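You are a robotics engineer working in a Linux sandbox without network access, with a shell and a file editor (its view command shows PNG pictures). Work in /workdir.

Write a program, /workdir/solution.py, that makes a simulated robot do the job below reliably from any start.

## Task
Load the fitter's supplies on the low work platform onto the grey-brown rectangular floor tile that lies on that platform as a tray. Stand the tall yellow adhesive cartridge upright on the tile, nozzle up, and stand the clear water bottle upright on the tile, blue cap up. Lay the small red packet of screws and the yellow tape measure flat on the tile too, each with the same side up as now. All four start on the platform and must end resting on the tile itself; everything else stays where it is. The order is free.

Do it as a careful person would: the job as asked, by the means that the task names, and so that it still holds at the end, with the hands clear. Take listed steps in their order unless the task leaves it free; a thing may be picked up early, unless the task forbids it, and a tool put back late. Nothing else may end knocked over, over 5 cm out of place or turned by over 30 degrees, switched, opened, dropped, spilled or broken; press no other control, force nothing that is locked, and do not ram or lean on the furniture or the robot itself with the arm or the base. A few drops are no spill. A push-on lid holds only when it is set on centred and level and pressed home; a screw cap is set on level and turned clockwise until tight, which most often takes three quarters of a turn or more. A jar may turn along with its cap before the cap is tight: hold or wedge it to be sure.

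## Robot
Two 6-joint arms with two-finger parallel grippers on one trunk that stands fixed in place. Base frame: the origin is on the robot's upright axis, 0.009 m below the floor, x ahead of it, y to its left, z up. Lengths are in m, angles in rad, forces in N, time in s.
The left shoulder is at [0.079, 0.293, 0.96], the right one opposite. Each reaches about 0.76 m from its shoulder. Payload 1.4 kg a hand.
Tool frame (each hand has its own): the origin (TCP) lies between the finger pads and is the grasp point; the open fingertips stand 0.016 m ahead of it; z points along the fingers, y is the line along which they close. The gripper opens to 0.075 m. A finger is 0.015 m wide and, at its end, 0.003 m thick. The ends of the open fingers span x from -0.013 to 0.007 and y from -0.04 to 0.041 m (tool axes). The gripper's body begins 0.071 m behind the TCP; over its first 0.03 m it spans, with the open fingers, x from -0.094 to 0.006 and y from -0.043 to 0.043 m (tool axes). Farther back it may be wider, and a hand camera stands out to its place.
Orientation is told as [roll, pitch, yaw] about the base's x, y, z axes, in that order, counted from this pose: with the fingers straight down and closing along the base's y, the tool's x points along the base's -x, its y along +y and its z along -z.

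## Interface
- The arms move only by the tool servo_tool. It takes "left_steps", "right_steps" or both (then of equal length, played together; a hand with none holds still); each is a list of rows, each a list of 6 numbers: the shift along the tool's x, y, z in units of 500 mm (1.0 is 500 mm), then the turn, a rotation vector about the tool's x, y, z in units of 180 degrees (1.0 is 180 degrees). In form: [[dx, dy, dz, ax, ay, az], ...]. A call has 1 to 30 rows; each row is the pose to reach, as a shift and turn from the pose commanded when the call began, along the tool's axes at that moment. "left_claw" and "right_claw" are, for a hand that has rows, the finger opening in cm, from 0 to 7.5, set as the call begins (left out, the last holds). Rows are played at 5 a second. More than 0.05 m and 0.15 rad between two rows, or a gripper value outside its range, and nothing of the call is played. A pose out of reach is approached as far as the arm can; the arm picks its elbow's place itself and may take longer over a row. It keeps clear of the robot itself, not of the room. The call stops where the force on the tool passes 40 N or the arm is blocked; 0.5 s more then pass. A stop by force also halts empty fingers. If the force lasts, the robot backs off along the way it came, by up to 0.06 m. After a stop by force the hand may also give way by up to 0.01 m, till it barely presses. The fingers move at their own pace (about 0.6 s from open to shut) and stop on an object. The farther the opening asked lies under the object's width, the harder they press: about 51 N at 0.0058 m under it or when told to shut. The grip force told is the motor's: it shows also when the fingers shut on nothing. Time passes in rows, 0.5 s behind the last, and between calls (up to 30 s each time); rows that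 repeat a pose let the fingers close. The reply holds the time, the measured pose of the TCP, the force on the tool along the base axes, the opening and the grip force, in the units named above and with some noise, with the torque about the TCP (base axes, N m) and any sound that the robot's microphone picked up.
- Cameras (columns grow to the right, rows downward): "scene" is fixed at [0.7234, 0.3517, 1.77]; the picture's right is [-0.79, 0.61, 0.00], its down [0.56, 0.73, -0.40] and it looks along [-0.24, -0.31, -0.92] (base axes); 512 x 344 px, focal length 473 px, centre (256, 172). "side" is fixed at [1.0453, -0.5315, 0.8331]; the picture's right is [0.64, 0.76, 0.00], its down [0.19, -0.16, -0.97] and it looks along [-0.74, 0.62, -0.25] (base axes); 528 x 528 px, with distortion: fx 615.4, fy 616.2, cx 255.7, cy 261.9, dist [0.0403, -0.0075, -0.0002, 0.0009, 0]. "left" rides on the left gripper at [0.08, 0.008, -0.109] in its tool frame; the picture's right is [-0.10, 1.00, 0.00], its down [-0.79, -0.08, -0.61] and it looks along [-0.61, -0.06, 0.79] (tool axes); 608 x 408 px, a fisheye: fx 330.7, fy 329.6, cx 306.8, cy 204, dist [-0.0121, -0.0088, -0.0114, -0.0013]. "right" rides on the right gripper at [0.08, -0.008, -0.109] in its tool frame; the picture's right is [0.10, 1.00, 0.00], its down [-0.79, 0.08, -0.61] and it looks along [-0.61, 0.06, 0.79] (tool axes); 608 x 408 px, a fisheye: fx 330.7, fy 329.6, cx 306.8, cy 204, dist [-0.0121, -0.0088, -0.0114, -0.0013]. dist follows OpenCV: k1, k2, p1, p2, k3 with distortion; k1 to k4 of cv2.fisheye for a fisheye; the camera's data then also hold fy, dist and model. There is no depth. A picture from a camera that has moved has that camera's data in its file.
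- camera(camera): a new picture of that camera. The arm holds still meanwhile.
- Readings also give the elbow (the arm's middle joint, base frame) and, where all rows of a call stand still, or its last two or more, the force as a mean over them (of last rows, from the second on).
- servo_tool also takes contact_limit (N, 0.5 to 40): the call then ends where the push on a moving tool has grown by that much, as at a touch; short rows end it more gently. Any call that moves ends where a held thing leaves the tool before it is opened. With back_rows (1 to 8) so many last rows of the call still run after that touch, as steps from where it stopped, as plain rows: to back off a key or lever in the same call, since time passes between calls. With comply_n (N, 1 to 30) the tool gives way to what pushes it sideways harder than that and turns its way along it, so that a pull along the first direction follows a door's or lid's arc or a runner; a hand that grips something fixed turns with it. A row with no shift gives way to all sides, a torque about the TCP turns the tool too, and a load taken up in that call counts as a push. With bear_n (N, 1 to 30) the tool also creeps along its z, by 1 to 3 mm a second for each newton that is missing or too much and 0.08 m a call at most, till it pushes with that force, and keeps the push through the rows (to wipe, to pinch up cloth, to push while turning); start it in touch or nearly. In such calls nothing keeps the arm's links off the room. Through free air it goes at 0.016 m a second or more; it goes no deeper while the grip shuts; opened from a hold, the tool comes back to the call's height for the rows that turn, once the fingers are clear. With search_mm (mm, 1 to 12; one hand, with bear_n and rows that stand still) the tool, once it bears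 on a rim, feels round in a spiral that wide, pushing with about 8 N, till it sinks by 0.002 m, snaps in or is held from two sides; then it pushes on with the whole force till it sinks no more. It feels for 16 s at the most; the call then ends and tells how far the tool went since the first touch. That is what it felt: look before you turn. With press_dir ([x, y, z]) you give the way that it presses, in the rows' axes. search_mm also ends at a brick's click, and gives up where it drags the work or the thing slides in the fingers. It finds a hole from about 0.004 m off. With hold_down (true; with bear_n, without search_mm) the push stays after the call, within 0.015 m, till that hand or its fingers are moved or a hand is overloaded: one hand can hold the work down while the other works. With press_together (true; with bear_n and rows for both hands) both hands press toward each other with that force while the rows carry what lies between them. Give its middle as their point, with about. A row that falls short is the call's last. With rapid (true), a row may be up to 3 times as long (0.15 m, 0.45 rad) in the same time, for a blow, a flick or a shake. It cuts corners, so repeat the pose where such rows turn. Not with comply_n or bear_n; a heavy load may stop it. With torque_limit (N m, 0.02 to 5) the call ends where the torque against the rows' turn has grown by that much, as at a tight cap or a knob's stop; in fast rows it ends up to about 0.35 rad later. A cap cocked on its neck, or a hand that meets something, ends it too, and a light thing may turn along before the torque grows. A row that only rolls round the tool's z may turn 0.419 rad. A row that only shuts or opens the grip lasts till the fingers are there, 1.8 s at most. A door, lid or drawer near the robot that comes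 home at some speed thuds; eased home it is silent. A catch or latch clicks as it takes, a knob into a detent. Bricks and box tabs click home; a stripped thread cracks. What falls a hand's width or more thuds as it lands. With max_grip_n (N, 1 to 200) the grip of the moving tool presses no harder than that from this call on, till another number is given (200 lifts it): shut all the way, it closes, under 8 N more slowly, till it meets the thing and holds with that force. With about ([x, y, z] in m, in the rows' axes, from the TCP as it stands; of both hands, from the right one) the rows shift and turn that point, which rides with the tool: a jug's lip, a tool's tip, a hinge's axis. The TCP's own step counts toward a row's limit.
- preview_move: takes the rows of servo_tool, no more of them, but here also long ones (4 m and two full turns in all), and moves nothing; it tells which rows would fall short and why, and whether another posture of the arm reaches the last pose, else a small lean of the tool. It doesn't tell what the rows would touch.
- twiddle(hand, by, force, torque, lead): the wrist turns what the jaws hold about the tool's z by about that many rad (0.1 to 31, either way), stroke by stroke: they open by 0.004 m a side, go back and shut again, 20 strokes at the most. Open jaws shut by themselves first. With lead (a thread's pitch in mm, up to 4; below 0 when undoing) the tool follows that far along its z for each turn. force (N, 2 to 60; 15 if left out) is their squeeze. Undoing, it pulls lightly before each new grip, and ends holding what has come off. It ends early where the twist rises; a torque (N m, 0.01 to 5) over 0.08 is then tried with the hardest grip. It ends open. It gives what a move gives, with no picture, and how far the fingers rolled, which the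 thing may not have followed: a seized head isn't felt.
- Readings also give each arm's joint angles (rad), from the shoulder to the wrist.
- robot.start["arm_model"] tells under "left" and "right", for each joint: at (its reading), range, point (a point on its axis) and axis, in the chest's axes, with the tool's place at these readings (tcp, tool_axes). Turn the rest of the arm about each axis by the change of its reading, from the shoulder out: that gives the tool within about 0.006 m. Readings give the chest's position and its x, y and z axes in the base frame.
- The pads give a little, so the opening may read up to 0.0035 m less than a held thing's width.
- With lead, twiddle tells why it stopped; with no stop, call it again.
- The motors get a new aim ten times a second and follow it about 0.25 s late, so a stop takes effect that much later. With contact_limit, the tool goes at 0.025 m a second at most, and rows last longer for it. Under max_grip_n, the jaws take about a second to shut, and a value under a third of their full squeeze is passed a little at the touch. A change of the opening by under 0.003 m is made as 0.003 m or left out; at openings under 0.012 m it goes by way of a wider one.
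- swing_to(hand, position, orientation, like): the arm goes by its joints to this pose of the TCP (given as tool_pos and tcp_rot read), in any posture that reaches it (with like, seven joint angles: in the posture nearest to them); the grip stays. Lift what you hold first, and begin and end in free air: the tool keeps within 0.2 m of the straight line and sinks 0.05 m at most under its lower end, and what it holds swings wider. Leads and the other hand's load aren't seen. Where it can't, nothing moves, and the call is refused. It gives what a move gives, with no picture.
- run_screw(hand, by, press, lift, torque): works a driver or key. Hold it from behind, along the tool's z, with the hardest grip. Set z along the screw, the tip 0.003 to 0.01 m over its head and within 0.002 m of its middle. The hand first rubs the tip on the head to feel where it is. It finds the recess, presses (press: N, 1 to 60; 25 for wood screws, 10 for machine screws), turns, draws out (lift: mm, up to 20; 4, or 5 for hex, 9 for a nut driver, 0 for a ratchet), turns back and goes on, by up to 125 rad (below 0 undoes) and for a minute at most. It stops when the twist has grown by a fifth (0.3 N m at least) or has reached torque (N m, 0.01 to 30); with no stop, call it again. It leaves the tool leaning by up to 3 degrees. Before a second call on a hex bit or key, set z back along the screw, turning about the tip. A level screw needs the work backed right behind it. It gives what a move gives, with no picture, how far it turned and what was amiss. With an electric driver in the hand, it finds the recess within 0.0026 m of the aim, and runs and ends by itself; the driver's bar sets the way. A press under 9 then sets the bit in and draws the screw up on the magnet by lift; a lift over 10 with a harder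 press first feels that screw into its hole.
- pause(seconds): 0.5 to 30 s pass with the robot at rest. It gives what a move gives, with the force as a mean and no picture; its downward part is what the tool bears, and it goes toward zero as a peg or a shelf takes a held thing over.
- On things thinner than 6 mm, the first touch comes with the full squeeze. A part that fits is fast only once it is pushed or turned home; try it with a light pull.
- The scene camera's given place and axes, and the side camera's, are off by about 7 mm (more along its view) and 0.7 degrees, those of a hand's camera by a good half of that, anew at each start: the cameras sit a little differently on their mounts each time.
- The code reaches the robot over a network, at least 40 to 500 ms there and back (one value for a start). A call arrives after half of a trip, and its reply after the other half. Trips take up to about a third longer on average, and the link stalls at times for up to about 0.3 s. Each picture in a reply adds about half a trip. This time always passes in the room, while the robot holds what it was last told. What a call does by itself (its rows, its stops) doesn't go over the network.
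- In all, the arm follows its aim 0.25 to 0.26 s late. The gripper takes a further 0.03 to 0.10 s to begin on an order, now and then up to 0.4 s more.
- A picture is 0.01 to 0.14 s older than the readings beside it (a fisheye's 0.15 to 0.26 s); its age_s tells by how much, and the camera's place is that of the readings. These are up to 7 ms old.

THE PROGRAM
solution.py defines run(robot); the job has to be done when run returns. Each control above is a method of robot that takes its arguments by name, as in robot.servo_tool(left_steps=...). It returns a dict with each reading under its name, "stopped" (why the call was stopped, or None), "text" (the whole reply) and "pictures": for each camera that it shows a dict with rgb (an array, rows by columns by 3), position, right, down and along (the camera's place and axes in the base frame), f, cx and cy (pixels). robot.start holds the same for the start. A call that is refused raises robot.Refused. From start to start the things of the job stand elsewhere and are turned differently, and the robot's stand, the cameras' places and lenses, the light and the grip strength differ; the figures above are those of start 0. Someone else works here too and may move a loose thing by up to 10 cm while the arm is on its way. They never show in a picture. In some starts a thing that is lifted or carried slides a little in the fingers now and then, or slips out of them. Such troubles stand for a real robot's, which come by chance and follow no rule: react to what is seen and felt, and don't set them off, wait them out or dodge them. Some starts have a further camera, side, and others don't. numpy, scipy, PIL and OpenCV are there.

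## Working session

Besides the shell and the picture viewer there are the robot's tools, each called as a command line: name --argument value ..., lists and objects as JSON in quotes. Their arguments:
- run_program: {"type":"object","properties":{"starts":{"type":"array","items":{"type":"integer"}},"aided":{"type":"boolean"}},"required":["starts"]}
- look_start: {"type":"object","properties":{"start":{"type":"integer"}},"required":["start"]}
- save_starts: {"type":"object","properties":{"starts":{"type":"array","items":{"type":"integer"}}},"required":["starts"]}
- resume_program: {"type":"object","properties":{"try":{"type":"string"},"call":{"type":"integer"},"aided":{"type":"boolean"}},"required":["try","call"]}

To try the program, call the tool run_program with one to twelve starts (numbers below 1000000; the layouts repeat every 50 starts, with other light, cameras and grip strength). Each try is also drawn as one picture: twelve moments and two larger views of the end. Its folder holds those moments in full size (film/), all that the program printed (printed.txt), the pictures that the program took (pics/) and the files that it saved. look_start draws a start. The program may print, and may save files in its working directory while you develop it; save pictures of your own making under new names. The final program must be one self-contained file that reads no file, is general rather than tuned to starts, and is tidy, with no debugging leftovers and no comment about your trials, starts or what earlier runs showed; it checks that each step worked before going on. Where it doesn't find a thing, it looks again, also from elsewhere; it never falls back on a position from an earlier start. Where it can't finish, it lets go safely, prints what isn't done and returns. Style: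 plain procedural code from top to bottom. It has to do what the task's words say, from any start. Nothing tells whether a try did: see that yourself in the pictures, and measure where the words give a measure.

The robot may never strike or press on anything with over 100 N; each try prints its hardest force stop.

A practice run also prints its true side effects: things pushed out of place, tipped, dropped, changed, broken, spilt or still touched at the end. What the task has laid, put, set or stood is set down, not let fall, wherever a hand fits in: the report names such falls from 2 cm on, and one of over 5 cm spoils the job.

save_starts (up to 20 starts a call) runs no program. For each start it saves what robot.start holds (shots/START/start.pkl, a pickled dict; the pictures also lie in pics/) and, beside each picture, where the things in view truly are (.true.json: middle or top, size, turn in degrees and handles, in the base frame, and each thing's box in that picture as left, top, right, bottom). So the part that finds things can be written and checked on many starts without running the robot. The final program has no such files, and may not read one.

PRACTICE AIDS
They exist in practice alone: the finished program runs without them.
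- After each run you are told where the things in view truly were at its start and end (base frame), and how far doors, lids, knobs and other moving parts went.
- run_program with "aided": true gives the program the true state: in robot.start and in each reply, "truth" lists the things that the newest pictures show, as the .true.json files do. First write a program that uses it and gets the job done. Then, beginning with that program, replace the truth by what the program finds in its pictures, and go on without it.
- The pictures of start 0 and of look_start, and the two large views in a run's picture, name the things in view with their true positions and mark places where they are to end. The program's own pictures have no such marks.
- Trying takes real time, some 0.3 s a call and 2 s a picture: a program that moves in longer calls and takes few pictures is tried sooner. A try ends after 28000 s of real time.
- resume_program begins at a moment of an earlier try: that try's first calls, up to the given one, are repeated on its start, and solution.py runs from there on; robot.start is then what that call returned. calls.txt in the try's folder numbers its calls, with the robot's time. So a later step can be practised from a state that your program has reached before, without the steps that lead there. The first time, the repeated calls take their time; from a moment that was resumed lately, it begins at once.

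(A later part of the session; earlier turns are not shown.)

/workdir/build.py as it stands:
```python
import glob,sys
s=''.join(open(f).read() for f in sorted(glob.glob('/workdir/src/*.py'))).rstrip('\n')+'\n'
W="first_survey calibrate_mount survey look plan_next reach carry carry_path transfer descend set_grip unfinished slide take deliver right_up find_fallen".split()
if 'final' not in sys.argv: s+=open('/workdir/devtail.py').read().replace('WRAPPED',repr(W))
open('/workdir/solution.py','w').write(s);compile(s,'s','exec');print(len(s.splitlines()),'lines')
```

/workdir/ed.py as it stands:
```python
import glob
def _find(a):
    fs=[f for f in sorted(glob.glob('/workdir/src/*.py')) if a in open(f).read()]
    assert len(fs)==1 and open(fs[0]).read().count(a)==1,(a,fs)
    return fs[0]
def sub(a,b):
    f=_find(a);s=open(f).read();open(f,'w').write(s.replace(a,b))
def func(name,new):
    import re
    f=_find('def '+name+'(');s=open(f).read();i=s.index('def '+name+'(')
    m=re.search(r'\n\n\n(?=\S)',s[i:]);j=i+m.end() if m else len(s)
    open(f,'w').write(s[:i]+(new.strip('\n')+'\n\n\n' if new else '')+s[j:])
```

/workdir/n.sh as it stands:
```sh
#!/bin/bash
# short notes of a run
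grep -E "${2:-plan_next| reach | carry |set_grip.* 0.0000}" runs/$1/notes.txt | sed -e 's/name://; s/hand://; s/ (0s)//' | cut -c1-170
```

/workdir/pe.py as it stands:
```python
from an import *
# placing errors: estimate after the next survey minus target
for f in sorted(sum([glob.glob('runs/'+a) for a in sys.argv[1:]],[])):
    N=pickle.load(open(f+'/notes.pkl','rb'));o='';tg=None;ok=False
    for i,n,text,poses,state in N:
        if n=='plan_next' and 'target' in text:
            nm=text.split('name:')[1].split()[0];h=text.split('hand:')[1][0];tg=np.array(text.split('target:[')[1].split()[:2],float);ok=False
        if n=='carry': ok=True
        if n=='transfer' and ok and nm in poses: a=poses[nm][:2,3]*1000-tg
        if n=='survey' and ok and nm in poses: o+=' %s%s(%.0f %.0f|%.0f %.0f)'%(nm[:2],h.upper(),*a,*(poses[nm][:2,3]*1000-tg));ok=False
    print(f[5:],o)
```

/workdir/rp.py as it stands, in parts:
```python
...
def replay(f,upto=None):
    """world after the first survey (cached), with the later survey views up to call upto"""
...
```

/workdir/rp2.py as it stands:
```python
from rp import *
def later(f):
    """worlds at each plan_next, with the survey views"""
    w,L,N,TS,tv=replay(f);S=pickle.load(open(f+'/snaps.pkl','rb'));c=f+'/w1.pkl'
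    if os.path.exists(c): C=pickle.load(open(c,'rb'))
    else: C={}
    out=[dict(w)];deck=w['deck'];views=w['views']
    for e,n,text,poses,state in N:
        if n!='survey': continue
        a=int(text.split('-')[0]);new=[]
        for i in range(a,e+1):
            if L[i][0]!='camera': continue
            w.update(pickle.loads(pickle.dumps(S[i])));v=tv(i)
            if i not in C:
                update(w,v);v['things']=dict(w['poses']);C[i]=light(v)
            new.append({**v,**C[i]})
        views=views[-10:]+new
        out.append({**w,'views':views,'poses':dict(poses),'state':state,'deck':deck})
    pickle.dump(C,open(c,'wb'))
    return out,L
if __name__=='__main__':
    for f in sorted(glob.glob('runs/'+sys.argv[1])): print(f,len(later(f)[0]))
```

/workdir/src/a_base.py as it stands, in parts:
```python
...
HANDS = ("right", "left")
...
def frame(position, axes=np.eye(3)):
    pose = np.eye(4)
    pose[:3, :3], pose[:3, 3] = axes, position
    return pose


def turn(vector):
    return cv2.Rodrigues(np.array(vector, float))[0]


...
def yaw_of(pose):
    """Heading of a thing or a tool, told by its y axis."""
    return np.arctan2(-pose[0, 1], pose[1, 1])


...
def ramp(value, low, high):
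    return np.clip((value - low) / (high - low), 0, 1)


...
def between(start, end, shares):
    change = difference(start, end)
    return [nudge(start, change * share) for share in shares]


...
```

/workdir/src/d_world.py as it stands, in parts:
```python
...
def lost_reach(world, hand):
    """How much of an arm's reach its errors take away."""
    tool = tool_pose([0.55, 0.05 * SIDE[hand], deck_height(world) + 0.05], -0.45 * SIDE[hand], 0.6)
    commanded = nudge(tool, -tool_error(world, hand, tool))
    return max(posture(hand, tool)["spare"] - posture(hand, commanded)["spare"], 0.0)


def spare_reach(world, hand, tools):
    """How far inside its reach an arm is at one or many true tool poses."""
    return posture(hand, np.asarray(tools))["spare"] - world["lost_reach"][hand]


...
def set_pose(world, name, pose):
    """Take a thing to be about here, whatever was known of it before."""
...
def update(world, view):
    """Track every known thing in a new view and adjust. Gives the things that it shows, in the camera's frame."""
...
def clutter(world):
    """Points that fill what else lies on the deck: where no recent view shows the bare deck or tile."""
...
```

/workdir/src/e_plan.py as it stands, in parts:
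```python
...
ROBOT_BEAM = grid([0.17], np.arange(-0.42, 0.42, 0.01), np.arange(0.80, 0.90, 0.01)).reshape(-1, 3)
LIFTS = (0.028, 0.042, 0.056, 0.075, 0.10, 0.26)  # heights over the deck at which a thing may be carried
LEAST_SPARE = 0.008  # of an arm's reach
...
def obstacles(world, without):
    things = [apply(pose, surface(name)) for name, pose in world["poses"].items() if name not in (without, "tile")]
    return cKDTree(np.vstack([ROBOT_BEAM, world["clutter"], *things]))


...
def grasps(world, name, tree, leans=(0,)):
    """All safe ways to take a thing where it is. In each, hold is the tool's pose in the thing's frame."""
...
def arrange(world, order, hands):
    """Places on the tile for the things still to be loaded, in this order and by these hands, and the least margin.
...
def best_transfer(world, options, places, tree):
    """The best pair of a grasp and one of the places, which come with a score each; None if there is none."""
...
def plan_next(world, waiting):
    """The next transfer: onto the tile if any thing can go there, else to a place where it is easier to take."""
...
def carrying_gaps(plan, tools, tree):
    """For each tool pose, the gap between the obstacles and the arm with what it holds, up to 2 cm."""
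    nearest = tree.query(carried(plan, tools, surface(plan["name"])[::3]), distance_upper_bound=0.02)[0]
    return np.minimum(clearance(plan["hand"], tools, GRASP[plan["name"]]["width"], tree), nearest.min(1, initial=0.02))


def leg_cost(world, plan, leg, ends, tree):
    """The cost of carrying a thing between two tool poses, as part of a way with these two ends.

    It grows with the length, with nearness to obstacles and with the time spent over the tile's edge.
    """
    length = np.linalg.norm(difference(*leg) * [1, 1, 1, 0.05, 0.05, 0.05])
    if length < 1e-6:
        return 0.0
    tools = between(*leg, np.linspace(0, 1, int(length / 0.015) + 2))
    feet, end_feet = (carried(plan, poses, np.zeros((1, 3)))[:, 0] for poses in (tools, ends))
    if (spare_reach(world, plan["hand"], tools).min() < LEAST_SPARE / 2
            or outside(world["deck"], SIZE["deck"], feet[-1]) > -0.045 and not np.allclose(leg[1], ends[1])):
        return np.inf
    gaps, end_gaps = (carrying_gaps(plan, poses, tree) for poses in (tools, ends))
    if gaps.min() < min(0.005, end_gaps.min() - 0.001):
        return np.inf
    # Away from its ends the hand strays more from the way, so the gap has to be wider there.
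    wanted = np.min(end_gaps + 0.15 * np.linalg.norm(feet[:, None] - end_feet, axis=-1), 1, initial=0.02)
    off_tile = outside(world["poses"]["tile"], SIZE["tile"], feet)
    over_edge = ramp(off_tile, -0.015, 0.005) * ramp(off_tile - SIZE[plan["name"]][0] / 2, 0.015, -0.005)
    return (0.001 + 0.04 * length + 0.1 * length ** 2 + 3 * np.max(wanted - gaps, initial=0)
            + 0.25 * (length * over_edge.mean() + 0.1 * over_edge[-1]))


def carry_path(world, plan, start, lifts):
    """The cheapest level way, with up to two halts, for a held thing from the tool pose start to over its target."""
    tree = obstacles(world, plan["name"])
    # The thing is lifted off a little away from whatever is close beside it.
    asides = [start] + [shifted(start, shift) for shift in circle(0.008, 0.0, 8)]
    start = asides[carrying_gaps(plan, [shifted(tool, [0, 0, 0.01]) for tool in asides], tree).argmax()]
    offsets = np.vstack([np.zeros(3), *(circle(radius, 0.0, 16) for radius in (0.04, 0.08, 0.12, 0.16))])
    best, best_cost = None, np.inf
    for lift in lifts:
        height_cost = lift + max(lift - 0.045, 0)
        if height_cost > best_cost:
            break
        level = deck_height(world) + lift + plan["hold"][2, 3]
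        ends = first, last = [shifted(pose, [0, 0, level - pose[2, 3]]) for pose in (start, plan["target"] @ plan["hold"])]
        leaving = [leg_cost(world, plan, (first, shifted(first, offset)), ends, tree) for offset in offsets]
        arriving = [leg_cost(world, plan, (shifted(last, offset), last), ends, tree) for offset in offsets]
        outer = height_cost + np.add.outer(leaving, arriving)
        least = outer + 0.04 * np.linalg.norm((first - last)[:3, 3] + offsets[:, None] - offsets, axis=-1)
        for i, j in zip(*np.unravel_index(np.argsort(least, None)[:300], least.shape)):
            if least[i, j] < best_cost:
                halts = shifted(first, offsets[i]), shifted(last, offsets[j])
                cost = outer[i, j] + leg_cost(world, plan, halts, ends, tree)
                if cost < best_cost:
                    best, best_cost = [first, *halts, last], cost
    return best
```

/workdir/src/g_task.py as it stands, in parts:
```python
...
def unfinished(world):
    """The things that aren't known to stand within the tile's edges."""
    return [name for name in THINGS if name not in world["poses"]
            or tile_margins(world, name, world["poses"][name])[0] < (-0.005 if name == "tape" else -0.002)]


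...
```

View /workdir/v/p.png

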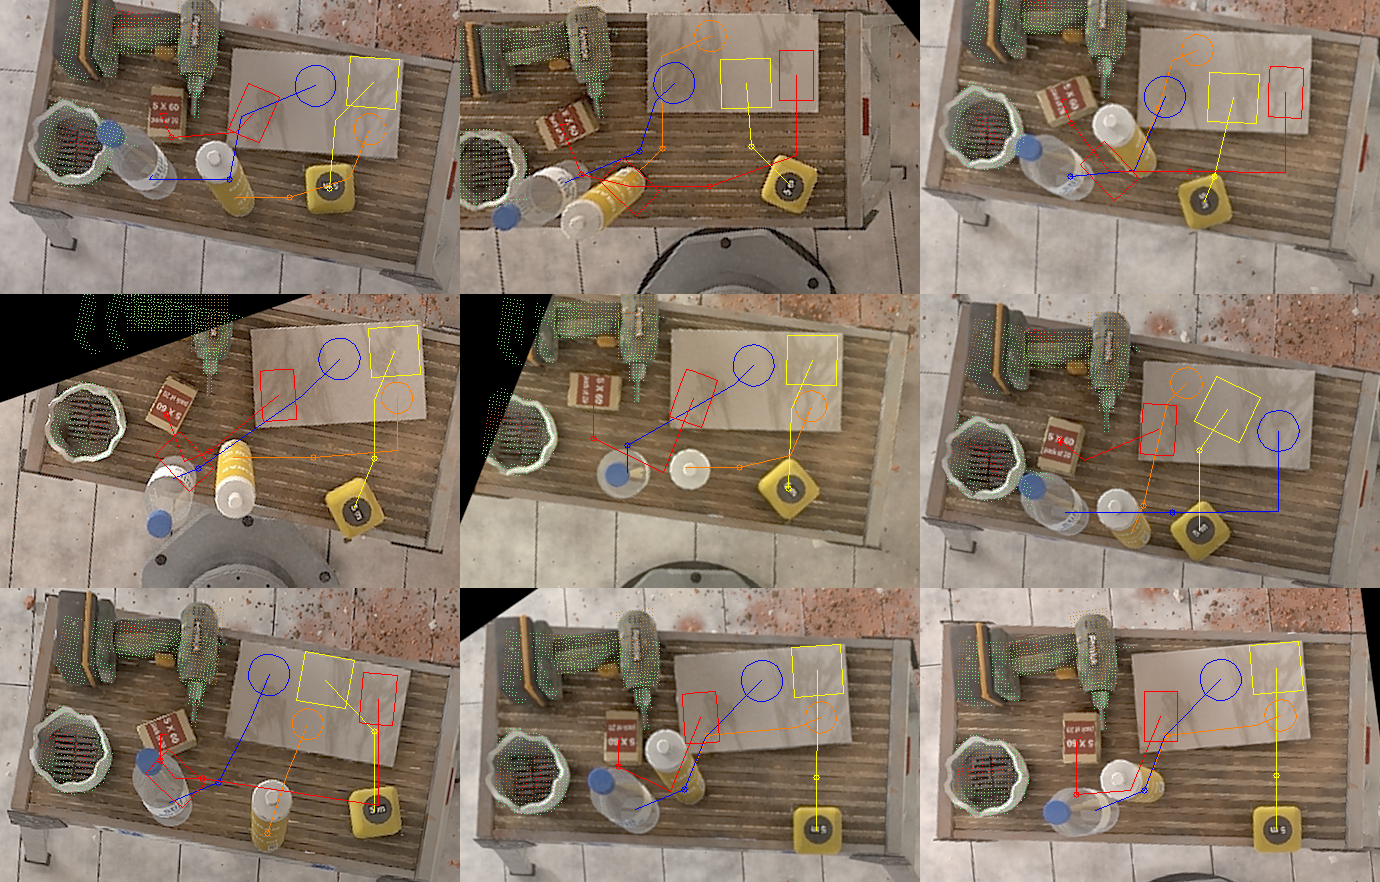

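```bash
cd /workdir && python - <<'E'
from ed import *
sub('ramp(off_tile, -0.015, 0.005)','ramp(off_tile, -0.03, 0.0)')
E
cat > t_c.py <<'E'
from rp import *
import dev
for f,nm in (('runs/007_start57','packet'),('runs/006_start10','packet'),('runs/005_start1','bottle')):
    w,L,N,TS,tv=replay(f)
    for k in range(4):
        p=plan_next(w,unfinished(w));n=p['name']
        if n==nm:
            tree=obstacles(w,n)
            for l in LIFTS[:3]:
                path=carry_path(w,p,w['poses'][n]@p['hold'],[l])
                if path is None: print(l,None);continue
                print(f,l,[tuple((q[:2,3]*1000).round().tolist()) for q in path],np.round([leg_cost(w,p,path[i:i+2],path[::3],tree) for i in range(3)],3))
                for i in range(3): print('   ',(1000*carrying_gaps(p,between(*path[i:i+2],np.linspace(0,1,8)),tree)).round())
            break
        set_pose(w,n,p['target'])
E
python t_c.py
```

```text
runs/007_start57 0.028 [(494.0, 151.0), (494.0, 151.0), (398.0, 48.0), (509.0, 2.0)] [0.    0.05  0.021]
    [17. 17. 17. 17. 17. 17. 17. 17.]
    [17.  6.  9. 20. 20. 20. 20. 20.]
    [20. 20. 20. 20. 20. 20. 20. 13.]
runs/007_start57 0.042 [(494.0, 151.0), (494.0, 151.0), (398.0, 48.0), (509.0, 2.0)] [0.    0.043 0.021]
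    [19. 19. 19. 19. 19. 19. 19. 19.]
    [19.  9. 11. 20. 20. 20. 20. 20.]
    [20. 20. 20. 20. 20. 20. 20. 13.]
runs/007_start57 0.056 [(494.0, 151.0), (494.0, 151.0), (463.0, 113.0), (509.0, 2.0)] [0.    0.003 0.021]
    [20. 20. 20. 20. 20. 20. 20. 20.]
    [20. 20. 20. 20. 20. 20. 20. 20.]
    [20. 20. 20. 20. 20. 20. 20. 14.]
runs/006_start10 0.028 [(536.0, 120.0), (462.0, 89.0), (426.0, 31.0), (537.0, -15.0)] [0.044 0.006 0.021]
    [15. 12. 13. 10.  6. 10. 20. 20.]
    [20. 20. 20. 20. 20. 20. 20. 20.]
    [20. 20. 20. 20. 20. 20. 20. 20.]
runs/006_start10 0.042 [(536.0, 120.0), (462.0, 89.0), (426.0, 31.0), (537.0, -15.0)] [0.028 0.006 0.021]
    [16. 13. 13. 14. 12. 14. 20. 20.]
    [20. 20. 20. 20. 20. 20. 20. 20.]
    [20. 20. 20. 20. 20. 20. 20. 20.]
runs/006_start10 0.056 [(536.0, 120.0), (499.0, 104.0), (491.0, 96.0), (537.0, -15.0)] [0.003 0.002 0.022]
    [20. 20. 20. 20. 20. 20. 20. 20.]
    [20. 20. 20. 20. 20. 20. 20. 20.]
    [20. 20. 20. 20. 20. 20. 20. 20.]
0.028 None
runs/005_start1 0.042 [(458.0, 98.0), (538.0, 98.0), (519.0, -198.0), (599.0, -198.0)] [0.025 0.09  0.011]
    [20. 20. 19. 16. 16. 16. 13. 13.]
    [13. 13. 10. 13. 19. 20. 20. 20.]
    [20. 20. 20. 19. 19. 19. 18. 17.]
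runs/005_start1 0.056 [(458.0, 98.0), (532.0, 68.0), (562.0, -182.0), (599.0, -198.0)] [0.006 0.049 0.003]
    [20. 20. 20. 20. 20. 20. 20. 20.]
    [20. 19. 17. 20. 17. 14. 14. 20.]
    [20. 20. 20. 20. 20. 20. 20. 20.]
```

```bash
cd /workdir && python - <<'E'
from ed import *
sub('LIFTS = (0.028, 0.042, 0.056, 0.075, 0.10, 0.26)','LIFTS = (0.028, 0.046, 0.06, 0.08, 0.10, 0.26)')
sub('lift + max(lift - 0.045, 0)','lift + 2 * max(lift - 0.046, 0)')
E
python build.py; rm -rf src_008; cp -r src src_008
```

```text
1675 lines
```

run_program --starts '[11,14,15,16,18,19,59,51]' --aided true

```text
start 11: the program ran to its end; ended at 513 s after 255 calls; force stops 0; side effects: none; picture: runs/008_start11/film.png
truly, at the start (base frame, m): grab adhesive cartridge middle [0.381, -0.073, 0.606], turned 180.0 degrees; old floor tile middle [0.539, -0.091, 0.495], turned -90.0 degrees; water bottle middle [0.406, 0.035, 0.601], turned 20.0 degrees; long screws packet middle [0.479, 0.143, 0.504], turned 47.0 degrees; tape measure middle [0.388, -0.185, 0.509], turned -113.0 degrees; open bag of wall plugs middle [0.444, 0.265, 0.512], turned -2.0 degrees; wall plug middle [0.411, 0.248, 0.496], turned -87.0 degrees; impact driver chuck middle [0.541, 0.088, 0.518], turned to -0.0 degrees (shut 0.0, open 360.0); wall plug middle [0.421, 0.248, 0.496], turned -90.0 degrees; wall plug middle [0.43, 0.248, 0.496], turned -93.0 degrees; wall plug middle [0.439, 0.248, 0.496], turned -90.0 degrees; wall plug middle [0.448, 0.248, 0.496], turned -87.0 degrees; wall plug middle [0.457, 0.248, 0.496], turned -87.0 degrees; wall plug middle [0.467, 0.248, 0.496], turned -91.0 degrees; wall plug middle [0.476, 0.248, 0.496], turned -93.0 degrees; wall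 plug middle [0.411, 0.282, 0.496], turned -92.0 degrees
truly, at the end (base frame, m): grab adhesive cartridge middle [0.5, -0.138, 0.614], turned 150.0 degrees; old floor tile middle [0.539, -0.091, 0.495], turned -90.0 degrees; water bottle middle [0.568, -0.073, 0.609], turned 0.0 degrees; long screws packet middle [0.51, 0.005, 0.512], turned 90.0 degrees; tape measure middle [0.565, -0.169, 0.517], turned -105.0 degrees
truly, parts that move: impact driver chuck turns from 0 (shut) to 360 (open) degrees: -0 at the start, -0 to -0 on the way, -0 at the end; tape hook slides from 0 (shut) to 55 (open) mm: -0 at the start, -0 to -0 on the way, -0 at the end; hop-up right leg lock slides from 0 (shut) to 7 (open) mm: -0 at the start, -0 to -0 on the way, -0 at the end; impact driver direction switch turns from 0 (shut) to 50 (open) degrees: 0 at the start, 0 to 0 on the way, 0 at the end; impact driver trigger slides from 0 (shut) to 7 (open) mm: -0 at the start, -0 to -0 on the way, -0 at the end; hop-up right leg frame turns from 0 (shut) to 95 (open) degrees: -0 at the start, -0 to -0 on the way, -0 at the end
All four things are on the tile.

start 14: the program ran to its end; ended at 380 s after 222 calls; force stops 0; side effects: none; picture: runs/008_start14/film.png
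truly, at the start (base frame, m): grab adhesive cartridge middle [0.41, 0.001, 0.619], turned -108.0 degrees; old floor tile middle [0.587, -0.123, 0.508], turned -93.0 degrees; water bottle middle [0.414, 0.104, 0.614], turned 13.0 degrees; long screws packet middle [0.515, 0.129, 0.517], turned 170.0 degrees; tape measure middle [0.409, -0.198, 0.522], turned -63.0 degrees; impact driver chuck middle [0.561, 0.082, 0.532], turned to -0.0 degrees (shut 0.0, open 360.0); wall plug middle [0.42, 0.232, 0.509], turned -83.0 degrees; wall plug middle [0.429, 0.233, 0.509], turned -86.0 degrees; open bag of wall plugs middle [0.45, 0.251, 0.525], turned 3.0 degrees; wall plug middle [0.438, 0.233, 0.509], turned -88.0 degrees; wall plug middle [0.447, 0.234, 0.509], turned -86.0 degrees; tape hook middle [0.39, -0.225, 0.522], slid to -0.0 (shut 0.0, open 0.055); wall plug middle [0.456, 0.235, 0.509], turned -83.0 degrees; wall plug middle [0.466, 0.236, 0.509], turned -83.0 degrees; wall plug middle [0.475, 0.236, 0.509], turned -87.0 degrees; wall plug middle [0.484, 0.237, 0.509], turned -88.0 degrees
truly, at the end (base frame, m): grab adhesive cartridge middle [0.541, -0.213, 0.627], turned -138.0 degrees; old floor tile middle [0.587, -0.123, 0.508], turned -93.0 degrees; water bottle middle [0.608, -0.132, 0.622], turned -18.0 degrees; long screws packet middle [0.572, -0.034, 0.525], turned -97.0 degrees; tape measure middle [0.609, -0.214, 0.53], turned -93.0 degrees
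truly, parts that move: impact driver chuck turns from 0 (shut) to 360 (open) degrees: -0 at the start, -0 to -0 on the way, 0 at the end; tape hook slides from 0 (shut) to 55 (open) mm: -0 at the start, -0 to -0 on the way, -0 at the end; hop-up right leg lock slides from 0 (shut) to 7 (open) mm: -0 at the start, -0 to -0 on the way, -0 at the end; impact driver direction switch turns from 0 (shut) to 50 (open) degrees: 0 at the start, 0 to 0 on the way, 0 at the end; impact driver trigger slides from 0 (shut) to 7 (open) mm: -0 at the start, -0 to -0 on the way, -0 at the end; hop-up right leg frame turns from 0 (shut) to 95 (open) degrees: 0 at the start, 0 to 0 on the way, -0 at the end
All four things are on the tile.

start 15: the program ran to its end; ended at 1102 s after 531 calls; force stops 0; side effects: none; picture: runs/008_start15/film.png
truly, at the start (base frame, m): grab adhesive cartridge middle [0.364, -0.018, 0.613], turned -36.0 degrees; old floor tile middle [0.519, -0.196, 0.502], turned 109.0 degrees; water bottle middle [0.353, 0.064, 0.608], turned 76.0 degrees; long screws packet middle [0.463, 0.059, 0.511], turned 164.0 degrees; tape measure middle [0.339, -0.132, 0.516], turned -112.0 degrees; open bag of wall plugs middle [0.44, 0.197, 0.519], turned -4.0 degrees; tape hook middle [0.306, -0.135, 0.516], slid to -0.0 (shut 0.0, open 0.055); wall plug middle [0.407, 0.181, 0.503], turned -89.0 degrees; wall plug middle [0.416, 0.18, 0.503], turned -93.0 degrees; wall plug middle [0.425, 0.18, 0.503], turned -95.0 degrees; wall plug middle [0.435, 0.18, 0.503], turned -93.0 degrees; wall plug middle [0.444, 0.179, 0.503], turned -90.0 degrees; impact driver chuck middle [0.53, 0.015, 0.525], turned to -0.0 degrees (shut 0.0, open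 360.0); wall plug middle [0.453, 0.179, 0.503], turned -90.0 degrees; wall plug middle [0.462, 0.179, 0.503], turned -93.0 degrees; wall plug middle [0.471, 0.178, 0.503], turned -95.0 degrees
truly, at the end (base frame, m): grab adhesive cartridge middle [0.453, -0.121, 0.621], turned -84.0 degrees; old floor tile middle [0.519, -0.196, 0.502], turned 109.0 degrees; water bottle middle [0.54, -0.189, 0.616], turned 38.0 degrees; long screws packet middle [0.424, 0.062, 0.511], turned -45.0 degrees; tape measure middle [0.522, -0.104, 0.524], turned -161.0 degrees
truly, parts that move: tape hook slides from 0 (shut) to 55 (open) mm: -0 at the start, -0 to -0 on the way, -0 at the end; impact driver chuck turns from 0 (shut) to 360 (open) degrees: -0 at the start, -0 to -0 on the way, -0 at the end; hop-up right leg lock slides from 0 (shut) to 7 (open) mm: -0 at the start, -0 to -0 on the way, -0 at the end; impact driver direction switch turns from 0 (shut) to 50 (open) degrees: 0 at the start, 0 to 0 on the way, 0 at the end; impact driver trigger slides from 0 (shut) to 7 (open) mm: -0 at the start, -0 to -0 on the way, -0 at the end
Not on the tile: packet.

start 16: the program ran to its end; ended at 336 s after 224 calls; force stops 0; side effects: none; picture: runs/008_start16/film.png
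truly, at the start (base frame, m): grab adhesive cartridge middle [0.464, 0.008, 0.609], turned 9.0 degrees; old floor tile middle [0.603, 0.004, 0.498], turned -84.0 degrees; water bottle middle [0.417, 0.124, 0.604], turned -125.0 degrees; long screws packet middle [0.527, 0.2, 0.507], turned -46.0 degrees; tape measure middle [0.426, -0.141, 0.512], turned -105.0 degrees; tape hook middle [0.394, -0.148, 0.512], slid to -0.0 (shut 0.0, open 0.055); open bag of wall plugs middle [0.472, 0.348, 0.515], turned 4.0 degrees; wall plug middle [0.442, 0.327, 0.499], turned -81.0 degrees; wall plug middle [0.451, 0.328, 0.499], turned -84.0 degrees; wall plug middle [0.46, 0.329, 0.499], turned -87.0 degrees; wall plug middle [0.469, 0.33, 0.499], turned -84.0 degrees; wall plug middle [0.478, 0.331, 0.499], turned -81.0 degrees; wall plug middle [0.488, 0.332, 0.499], turned -81.0 degrees; wall plug middle [0.438, 0.361, 0.499], turned -86.0 degrees; wall plug middle [0.497, 0.333, 0.499], turned -85.0 degrees; wall plug middle [0.447, 0.362, 0.499], turned -86.0 degrees
truly, at the end (base frame, m): grab adhesive cartridge middle [0.636, 0.053, 0.617], turned 22.0 degrees; old floor tile middle [0.603, 0.004, 0.498], turned -84.0 degrees; water bottle middle [0.573, -0.009, 0.612], turned -146.0 degrees; long screws packet middle [0.562, 0.097, 0.515], turned -83.0 degrees; tape measure middle [0.584, -0.084, 0.52], turned -84.0 degrees; wall plug middle [0.438, 0.361, 0.499], turned -86.0 degrees; wall plug middle [0.447, 0.362, 0.499], turned -86.0 degrees; wall plug middle [0.456, 0.363, 0.499], turned -82.0 degrees; open bag of wall plugs middle [0.472, 0.348, 0.515], turned 4.0 degrees; wall plug middle [0.466, 0.364, 0.499], turned -81.0 degrees; wall plug middle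 [0.475, 0.365, 0.499], turned -83.0 degrees; wall plug middle [0.442, 0.327, 0.499], turned -81.0 degrees; wall plug middle [0.484, 0.366, 0.499], turned -86.0 degrees; wall plug middle [0.451, 0.328, 0.499], turned -84.0 degrees; wall plug middle [0.493, 0.367, 0.499], turned -86.0 degrees; wall plug middle [0.46, 0.329, 0.499], turned -87.0 degrees
truly, parts that move: tape hook slides from 0 (shut) to 55 (open) mm: -0 at the start, -0 to -0 on the way, -0 at the end; impact driver chuck turns from 0 (shut) to 360 (open) degrees: -0 at the start, -0 to -0 on the way, -0 at the end; impact driver direction switch turns from 0 (shut) to 50 (open) degrees: 0 at the start, 0 to 0 on the way, 0 at the end; hop-up right leg lock slides from 0 (shut) to 7 (open) mm: -0 at the start, -0 to -0 on the way, -0 at the end; impact driver trigger slides from 0 (shut) to 7 (open) mm: -0 at the start, -0 to -0 on the way, -0 at the end; hop-up right leg frame turns from 0 (shut) to 95 (open) degrees: 0 at the start, 0 to 0 on the way, -0 at the end
All four things are on the tile.

start 18: the program ran to its end; ended at 432 s after 220 calls; force stops 0; side effects: none; picture: runs/008_start18/film.png
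truly, at the start (base frame, m): grab adhesive cartridge middle [0.351, -0.032, 0.615], turned 93.0 degrees; old floor tile middle [0.514, -0.104, 0.504], turned -94.0 degrees; water bottle middle [0.401, 0.15, 0.61], turned -111.0 degrees; long screws packet middle [0.496, 0.118, 0.513], turned -94.0 degrees; tape measure middle [0.359, -0.126, 0.518], turned 19.0 degrees; impact driver chuck middle [0.531, 0.073, 0.527], turned to -0.0 degrees (shut 0.0, open 360.0); open bag of wall plugs middle [0.448, 0.258, 0.521], turned -6.0 degrees; wall plug middle [0.415, 0.243, 0.505], turned -92.0 degrees; wall plug middle [0.424, 0.243, 0.505], turned -95.0 degrees; wall plug middle [0.433, 0.242, 0.505], turned -97.0 degrees; wall plug middle [0.443, 0.241, 0.505], turned -95.0 degrees; wall plug middle [0.452, 0.241, 0.505], turned -92.0 degrees; wall plug middle [0.461, 0.24, 0.505], turned -92.0 degrees; wall plug middle [0.47, 0.239, 0.505], turned -95.0 degrees; wall plug middle [0.479, 0.239, 0.505], turned -97.0 degrees; impact driver trigger middle [0.582, 0.117, 0.53], slid to -0.0 (shut 0.0, open 0.007)
truly, at the end (base frame, m): grab adhesive cartridge middle [0.55, -0.204, 0.623], turned 46.0 degrees; old floor tile middle [0.514, -0.104, 0.504], turned -94.0 degrees; water bottle middle [0.477, -0.163, 0.618], turned -145.0 degrees; long screws packet middle [0.523, -0.01, 0.521], turned -94.0 degrees; tape measure middle [0.5, -0.086, 0.526], turned -6.0 degrees; wall plug middle [0.418, 0.277, 0.505], turned -97.0 degrees
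truly, parts that move: impact driver chuck turns from 0 (shut) to 360 (open) degrees: -0 at the start, -0 to -0 on the way, -0 at the end; impact driver trigger slides from 0 (shut) to 7 (open) mm: -0 at the start, -0 to -0 on the way, -0 at the end; tape hook slides from 0 (shut) to 55 (open) mm: -0 at the start, -0 to -0 on the way, -0 at the end; hop-up right leg lock slides from 0 (shut) to 7 (open) mm: -0 at the start, -0 to -0 on the way, -0 at the end; impact driver direction switch turns from 0 (shut) to 50 (open) degrees: 0 at the start, 0 to 0 on the way, 0 at the end
All four things are on the tile.

start 19: the program ran to its end; ended at 662 s after 374 calls; force stops 0; side effects: none; picture: runs/008_start19/film.png
truly, at the start (base frame, m): grab adhesive cartridge middle [0.459, 0.022, 0.607], turned 17.0 degrees; old floor tile middle [0.593, -0.083, 0.496], turned -91.0 degrees; water bottle middle [0.453, 0.109, 0.602], turned -60.0 degrees; long screws packet middle [0.575, 0.161, 0.505], turned 176.0 degrees; tape measure middle [0.43, -0.131, 0.51], turned -139.0 degrees; wall plug middle [0.475, 0.258, 0.497], turned -88.0 degrees; open bag of wall plugs middle [0.507, 0.275, 0.513], turned -3.0 degrees; wall plug middle [0.484, 0.258, 0.497], turned -92.0 degrees; wall plug middle [0.493, 0.258, 0.497], turned -94.0 degrees; wall plug middle [0.502, 0.258, 0.497], turned -92.0 degrees; wall plug middle [0.475, 0.292, 0.497], turned -94.0 degrees; wall plug middle [0.484, 0.292, 0.497], turned -93.0 degrees; wall plug middle [0.511, 0.258, 0.497], turned -88.0 degrees; wall plug middle [0.494, 0.292, 0.497], turned -90.0 degrees; wall plug middle [0.521, 0.258, 0.497], turned -89.0 degrees; wall plug middle [0.503, 0.292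, 0.497], turned -88.0 degrees
truly, at the end (base frame, m): grab adhesive cartridge middle [0.554, -0.166, 0.615], turned -22.0 degrees; old floor tile middle [0.593, -0.083, 0.496], turned -91.0 degrees; water bottle middle [0.611, -0.079, 0.61], turned -84.0 degrees; long screws packet middle [0.566, 0.014, 0.513], turned -114.0 degrees; tape measure middle [0.623, -0.168, 0.518], turned -91.0 degrees
truly, parts that move: tape hook slides from 0 (shut) to 55 (open) mm: -0 at the start, -0 to -0 on the way, -0 at the end; hop-up right leg lock slides from 0 (shut) to 7 (open) mm: -0 at the start, -0 to -0 on the way, -0 at the end; impact driver chuck turns from 0 (shut) to 360 (open) degrees: -0 at the start, -0 to -0 on the way, -0 at the end; impact driver direction switch turns from 0 (shut) to 50 (open) degrees: 0 at the start, 0 to 0 on the way, 0 at the end; impact driver trigger slides from 0 (shut) to 7 (open) mm: -0 at the start, -0 to -0 on the way, -0 at the end; hop-up right leg frame turns from 0 (shut) to 95 (open) degrees: -0 at the start, -0 to -0 on the way, -0 at the end
All four things are on the tile.

start 59: the program ran to its end; ended at 400 s after 232 calls; force stops 0; side effects: none; picture: runs/008_start59/film.png
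truly, at the start (base frame, m): grab adhesive cartridge middle [0.424, 0.02, 0.615], turned -42.0 degrees; old floor tile middle [0.56, -0.09, 0.504], turned -85.0 degrees; water bottle middle [0.385, 0.096, 0.61], turned -88.0 degrees; long screws packet middle [0.496, 0.119, 0.513], turned 90.0 degrees; tape measure middle [0.359, -0.175, 0.518], turned 91.0 degrees; impact driver chuck middle [0.549, 0.088, 0.528], turned to -0.0 degrees (shut 0.0, open 360.0); tape hook middle [0.388, -0.159, 0.518], slid to -0.0 (shut 0.0, open 0.055); wall plug middle [0.407, 0.237, 0.505], turned -82.0 degrees; wall plug middle [0.416, 0.238, 0.505], turned -86.0 degrees; wall plug middle [0.425, 0.239, 0.505], turned -88.0 degrees; open bag of wall plugs middle [0.437, 0.257, 0.521], turned 3.0 degrees; wall plug middle [0.434, 0.24, 0.505], turned -86.0 degrees; wall plug middle [0.443, 0.24, 0.505], turned -82.0 degrees; wall plug middle [0.452, 0.241, 0.505], turned -83.0 degrees; wall plug middle [0.462, 0.242, 0.505], turned -86.0 degrees; hop-up platform middle [0.501, 0.015, 0.439], turned -91.0 degrees
truly, at the end (base frame, m): grab adhesive cartridge middle [0.595, -0.029, 0.623], turned -87.0 degrees; old floor tile middle [0.561, -0.09, 0.504], turned -85.0 degrees; water bottle middle [0.538, -0.175, 0.618], turned -123.0 degrees; long screws packet middle [0.52, 0.007, 0.521], turned 93.0 degrees; tape measure middle [0.568, -0.098, 0.526], turned 75.0 degrees; wall plug middle [0.404, 0.271, 0.505], turned -87.0 degrees
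truly, parts that move: impact driver chuck turns from 0 (shut) to 360 (open) degrees: -0 at the start, -0 to -0 on the way, -0 at the end; tape hook slides from 0 (shut) to 55 (open) mm: -0 at the start, -0 to -0 on the way, -0 at the end; impact driver trigger slides from 0 (shut) to 7 (open) mm: -0 at the start, -0 to -0 on the way, -0 at the end; hop-up right leg lock slides from 0 (shut) to 7 (open) mm: -0 at the start, -0 to -0 on the way, -0 at the end; impact driver direction switch turns from 0 (shut) to 50 (open) degrees: 0 at the start, 0 to 0 on the way, 0 at the end; hop-up right leg frame turns from 0 (shut) to 95 (open) degrees: -0 at the start, -0 to -0 on the way, -0 at the end
All four things are on the tile.

start 51: the program ran to its end; ended at 499 s after 297 calls; force stops 0; side effects: none; picture: runs/008_start51/film.png
truly, at the start (base frame, m): grab adhesive cartridge middle [0.471, 0.002, 0.612], turned -5.0 degrees; old floor tile middle [0.58, -0.109, 0.501], turned -94.0 degrees; water bottle middle [0.46, 0.099, 0.607], turned -166.0 degrees; long screws packet middle [0.562, 0.113, 0.51], turned -94.0 degrees; tape measure middle [0.408, -0.144, 0.515], turned -107.0 degrees; tape hook middle [0.375, -0.151, 0.515], slid to -0.0 (shut 0.0, open 0.055); impact driver chuck middle [0.598, 0.068, 0.525], turned to -0.0 degrees (shut 0.0, open 360.0); wall plug middle [0.491, 0.238, 0.502], turned -95.0 degrees; open bag of wall plugs middle [0.515, 0.253, 0.518], turned -6.0 degrees; wall plug middle [0.5, 0.237, 0.502], turned -97.0 degrees; wall plug middle [0.509, 0.236, 0.502], turned -95.0 degrees; wall plug middle [0.518, 0.236, 0.502], turned -92.0 degrees; wall plug middle [0.528, 0.235, 0.502], turned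 -92.0 degrees; wall plug middle [0.484, 0.272, 0.502], turned -97.0 degrees; wall plug middle [0.537, 0.234, 0.502], turned -96.0 degrees; wall plug middle [0.493, 0.272, 0.502], turned -97.0 degrees
truly, at the end (base frame, m): grab adhesive cartridge middle [0.542, -0.101, 0.62], turned -22.0 degrees; old floor tile middle [0.58, -0.109, 0.501], turned -94.0 degrees; water bottle middle [0.607, -0.035, 0.615], turned 178.0 degrees; long screws packet middle [0.596, -0.201, 0.518], turned -88.0 degrees; tape measure middle [0.61, -0.119, 0.523], turned -94.0 degrees
truly, parts that move: tape hook slides from 0 (shut) to 55 (open) mm: -0 at the start, -0 to -0 on the way, -0 at the end; impact driver chuck turns from 0 (shut) to 360 (open) degrees: -0 at the start, -0 to -0 on the way, -0 at the end; hop-up right leg lock slides from 0 (shut) to 7 (open) mm: -0 at the start, -0 to -0 on the way, -0 at the end; impact driver direction switch turns from 0 (shut) to 50 (open) degrees: 0 at the start, 0 to 0 on the way, 0 at the end; impact driver trigger slides from 0 (shut) to 7 (open) mm: -0 at the start, -0 to -0 on the way, -0 at the end; hop-up right leg frame turns from 0 (shut) to 95 (open) degrees: -0 at the start, -0 to -0 on the way, -0 at the end
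All four things are on the tile.
```

```bash
cd /workdir && python ev.py '008*' | sed -E 's/[0-9]+ SLIDE [a-z]+ \[[^]]*\] tilt [0-9]+; ([0-9]+ SLIDE [a-z]+ \[[^]]*\] tilt [0-9]+; ){3,}/… /g'; ./n.sh 008_start15 'plan_next| reach | carry ' | cut -c1-150; python pe.py '008*'
```

```text
008_start11 43 MOVED ta [-37. -45.   0.] tilt 0 tcp-dist 47; 66-88 taR w70 t1,0 d0; 117-136 caR w47 t1,0 d0; 163-182 boR w30 t0,0 d0; 219-242 paL w49 t4,2 d1
008_start14 34-55 taR w70 t1,0 d0; 88 SLIDE ca [6. 4. 1.] tilt 1; 81-104 caR w48 t1,0 d0; 137 SLIDE bo [1. 7. 3.] tilt 1; 139 SLIDE bo [ 8. -0.  0.] tilt 1; 132-153 boR w31 t1,0 d0; 194 SLIDE pa [ 7.  6. -0.] tilt 2; 183-209 paL w48 t2,1 d1
008_start15 37-63 taR w68 t1,0 d0; 89-107 caR w47 t1,0 d0; 135-162 boR w29 t1,0 d0; 200 SLIDE pa [ -1. -11.   3.] tilt 1; 193-213 paL w49 t1,0 d0; 244-263 paR w48 t2,0 d0; 292-313 paR w48 t1,0 d0; 340-359 paR w48 t1,0 d0; 392-408 paR w48 t1,0 d0; 440-458 paR w48 t1,0 d0
008_start16 36-56 taR w70 t1,1 d0; 83-105 caL w47 t1,0 d0; 135-157 boR w29 t1,0 d0; 186-211 paL w49 t3,2 d1
008_start18 36-57 taR w68 t1,0 d0; 84-103 caR w48 t1,0 d0; 137 SLIDE bo [4. 6. 4.] tilt 1; 139 SLIDE bo [6. 6. 2.] tilt 1; 130-157 boR w31 t1,0 d0; 184-207 paL w49 t1,0 d0
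008_start19 28 MOVED ta [ -3. -85.   0.] tilt 0 tcp-dist 53; 56 STOP stopped in row 5 (right hand): the held thing left the tool; the comma; … 53-66 taR w68 t0,0 d0; 107 SLIDE ta [-4. -0. -8.] tilt 0; 100-120 taR w70 t1,0 d0; 156-180 caR w48 t1,0 d0; 210-231 boR w30 t1,0 d0; 270 STOP stopped in row 7 (left hand): the held thing left the tool; the comman; … 265-280 paL w52 t1,0 d0; 303 STOP stopped in row 7 (left hand): the held thing left the tool; the comman; … 300-313 paL w51 t0,0 d0; 343 SLIDE pa [ 4. 10. -7.] tilt 1; 336-361 paL w52 t1,1 d0
008_start51 37-58 taR w70 t1,0 d0; 85-107 caR w47 t1,0 d0; 134-156 boR w30 t1,0 d0; 175 MOVED pa [-60.  22.   0.] tilt 0 tcp-dist 48; 208 SLIDE pa [  3.  -2. -12.] tilt 2; 203-231 paL w48 t3,0 d0; 266 SLIDE pa [8. 5. 5.] tilt 1; 259-284 paR w48 t1,0 d0
008_start59 28 MOVED ta [ 55. -53.   0.] tilt 0 tcp-dist 46; 50-71 taR w70 t1,1 d0; 97-116 caR w47 t1,0 d0; 143-167 boR w29 t1,0 d0; 196-219 paL w48 t1,0 d0
20-19 plan_next (tape cartridge bottle packet) -> {tape right hold:[-0 -7 24 y90 t20] score:-0.2494 target:[520 -104 503 y-72 t0]} (5s)
20-36 reach tape -> True (1s)
40-61 carry tape [520 -104 503 y-72 t0] (0.0280 0.0460 0.0600 0.0800 0.1000 0.2600) -> True (2s)
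76-75 plan_next (cartridge bottle packet) -> {cartridge right hold:[-1 -2 175 y73 t40] score:-0.1843 target:[452 -118 504 y-48 t0]} (4s)
76-88 reach cartridge -> True
92-105 carry cartridge [452 -118 504 y-48 t0] (0.0280 0.0460 0.0600 0.0800 0.1000 0.2600) -> True (1s)
121-120 plan_next (bottle packet) -> {bottle right hold:[-1 -2 218 y51 t35] score:-0.1101 target:[541 -187 504 y-38 t0]} (4s)
121-134 reach bottle -> True
138-160 carry bottle [541 -187 504 y-38 t0] (0.0280 0.0460 0.0600 0.0800 0.1000 0.2600) -> True (2s)
176-175 plan_next (packet) -> {packet left hold:[7 -0 22 y180 t20] score:-1.4161 target:[422 62 496 y-135 t0]} (2s)
176-192 reach packet -> True
196-211 carry packet [422 62 496 y-135 t0] (0.0280 0.0460 0.0600 0.0800 0.1000 0.2600) -> True (1s)
227-226 plan_next (packet) -> {packet right hold:[7 -0 22 y180 t26] score:-0.3830 target:[422 62 496 y-135 t0]} (32s)
227-243 reach packet -> True
247-261 carry packet [422 62 496 y-135 t0] (0.0280 0.0460 0.0600 0.0800 0.1000 0.2600) -> True (1s)
277-276 plan_next (packet) -> {packet right hold:[14 -0 22 y180 t26] score:-1.0436 target:[422 62 496 y-135 t0]} (33s)
277-291 reach packet -> True
295-311 carry packet [422 62 496 y-135 t0] (0.0280 0.0460 0.0600 0.0800 0.1000 0.2600) -> True
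327-326 plan_next (packet) -> {packet right hold:[0 0 22 y180 t26] score:-1.2889 target:[422 62 496 y-135 t0]} (32s)
327-339 reach packet -> True
343-357 carry packet [422 62 496 y-135 t0] (0.0280 0.0460 0.0600 0.0800 0.1000 0.2600) -> True
373-372 plan_next (packet) -> {packet right hold:[21 -0 22 y180 t20] score:-1.8442 target:[422 62 496 y-135 t0]} (35s)
373-391 reach packet -> True
395-406 carry packet [422 62 496 y-135 t0] (0.0280 0.0460 0.0600 0.0800 0.1000 0.2600) -> True
422-421 plan_next (packet) -> {packet right hold:[7 -0 22 y180 t42] score:-2.1799 target:[422 62 496 y-135 t0]} (34s)
422-439 reach packet -> True
443-456 carry packet [422 62 496 y-135 t0] (0.0280 0.0460 0.0600 0.0800 0.1000 0.2600) -> True
472-471 plan_next (packet) -> None (42s)
487-486 plan_next (packet) -> None (43s)
502-501 plan_next (packet) -> None (43s)
517-516 plan_next (packet) -> None (44s)
008_start11  taR(-2 -2|3 -1) caR(-0 1|0 1) boR(2 2|-1 1) paL(3 -1|4 -3)
008_start14  taR(2 -0|-3 -4) caR(3 1|0 -2) boR(-4 -0|-1 -1) paL(4 -0|4 -3)
008_start15  taR(2 0|2 2) caR(3 0|0 -1) boR(0 0|-3 0) paL(-0 1|-0 3) paR(2 1|2 1) paR(-3 -2|2 2) paR(1 -0|1 -0) paR(1 1|1 1) paR(0 2|1 1)
008_start16  taR(2 0|2 1) caL(1 -2|-2 -2) boR(3 -1|-2 -1) paL(2 -1|1 -2)
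008_start18  taR(-7 -4|-3 -3) caR(4 2|3 -0) boR(3 1|-2 0) paL(-5 3|3 -0)
008_start19  taR(-5 3|-146 -114) taR(2 1|1 1) caR(4 1|1 0) boR(1 1|-2 1) paL(1 1|-3 151) paL(1 1|7 152) paL(-3 2|1 3)
008_start51  taR(-0 1|1 -1) caR(3 1|1 -0) boR(-1 1|-2 -0) paL(1 2|-1 1) paR(2 -0|4 -1)
008_start59  taR(1 1|2 0) caR(2 2|0 0) boR(2 1|-1 -1) paL(-5 1|1 -0)
```

```bash
cd /workdir && cat > t_c.py <<'E'
from rp2 import *
ws,L=later('runs/008_start15');w=ws[4];n='packet'
w.update(clutter=clutter(w), lost_reach={hand: lost_reach(w, hand) for hand in HANDS});print(w['lost_reach'],w['deck'][:2,3],yaw_of(w['deck']))
tree=obstacles(w,n);op=grasps(w,n,tree);pl,m=arrange(w,[n],{n:['right']});print(pl[n][:3,3],np.degrees(yaw_of(pl[n])),m,len(op))
import dev;real=carry_path
def cp(w,p,s,l):
    print(p['hand'],p['score'],np.degrees([yaw_of(s),yaw_of(p['target']@p['hold']),np.arccos(-s[2,2])]));w['p']=p;return None
dev.carry_path=cp;best_transfer(w,op,[(pl[n],0)],tree);p=w['p']
a,b=w['poses'][n]@p['hold'],p['target']@p['hold']
for yaw in (45,20,0,-20):
  print('yaw',yaw)
  for x in (.42,.39,.36,.33):
    T=[frame([x,y,a[2,3]+.028],turn([0,0,np.radians(yaw)-yaw_of(a)])@a[:3,:3]) for y in np.arange(.06,-.36,-.04)]
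    print(x,(1000*spare_reach(w,'right',T)).round(),(1000*carrying_gaps(p,T,tree)).round())
E
python t_c.py
```

```text
{'right': 0.0, 'left': np.float64(0.01779855891564025)} [ 0.465 -0.045] -0.13962634015954636
[ 0.5224 -0.2919  0.5048] 18.759333416617633 0.013081253603306631 92
right -0.49260586031150366 [44.1834 18.7593 26.    ]
right -0.5495000914918091 [44.1834 18.7593 32.    ]
right -0.6200925047938115 [44.1834 18.7593 37.    ]
yaw 45
0.42 [60. 64. 67. 69. 71. 71. 72. 73. 73. 74. 74.] [ 20.  20.  20.  -6. -19. -15.   2.  20.  20.  20.  20.]
0.39 [63. 67. 69. 71. 68. 64. 62. 65. 71. 74. 75.] [20. 20. 20. 16. -8.  2. 19. 20. 20. 20. 20.]
0.36 [66. 69. 70. 65. 57. 51. 49. 52. 58. 70. 74.] [20. 20. 20. 20. 20. 19. 20. 20. 20. 20. 20.]
0.33 [68. 70. 66. 55. 46. 39. 36. 38. 45. 59. 73.] [20. 20. 20. 20. 20. 20. 20. 20. 20. 20. 20.]
yaw 20
0.42 [58. 64. 67. 69. 70. 68. 62. 59. 58. 62. 68.] [ 20.  18.  20.  -3. -11. -16.  -0.  20.  20.  20.  20.]
0.39 [62. 67. 69. 71. 67. 57. 50. 46. 46. 49. 57.] [20. 20. 20. 13. -2.  2. 13. 20. 20. 20. 20.]
0.36 [65. 69. 71. 70. 58. 47. 39. 34. 33. 37. 45.] [20. 20. 20. 20. 19. 20. 20. 20. 20. 20. 20.]
0.33 [67. 71. 72. 63. 49. 37. 27. 20. 19. 23. 34.] [17. 20. 20. 20. 20. 20. 20. 20. 20. 20. 20.]
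yaw 0
0.42 [55. 62. 66. 69. 71. 72. 68. 61. 56. 54. 56.] [ 20.  20.  20.  -5. -15. -15.  -4.  20.  20.  20.  20.]
0.39 [59. 65. 69. 71. 72. 69. 58. 49. 44. 42. 44.] [20. 20. 20. 10.  3.  3. 10. 20. 20. 20. 20.]
0.36 [63. 68. 71. 73. 73. 61. 48. 38. 31. 28. 31.] [20. 20. 20. 20. 20. 20. 20. 20. 20. 20. 20.]
0.33 [65. 70. 73. 74. 70. 54. 39. 26. 17. 14. 17.] [16. 19. 20. 20. 20. 20. 20. 20. 17. 16. 17.]
yaw -20
0.42 [32. 56. 63. 68. 71. 72. 73. 73. 68. 62. 58.] [ 20.  20.  20.  -1. -16. -11. -16.  11.  20.  20.  20.]
0.39 [47. 60. 67. 71. 73. 74. 73. 68. 57. 49. 46.] [20. 20. 20. 12.  2. -2. 11. 20. 20. 20. 20.]
0.36 [55. 64. 69. 73. 74. 74. 73. 58. 45. 37. 33.] [20. 20. 20. 20. 20. 19. 20. 20. 20. 20. 20.]
0.33 [59. 66. 71. 74. 75. 74. 66. 49. 34. 23. 19.] [20. 20. 20. 20. 20. 20. 20. 20. 20. 20. 20.]
```

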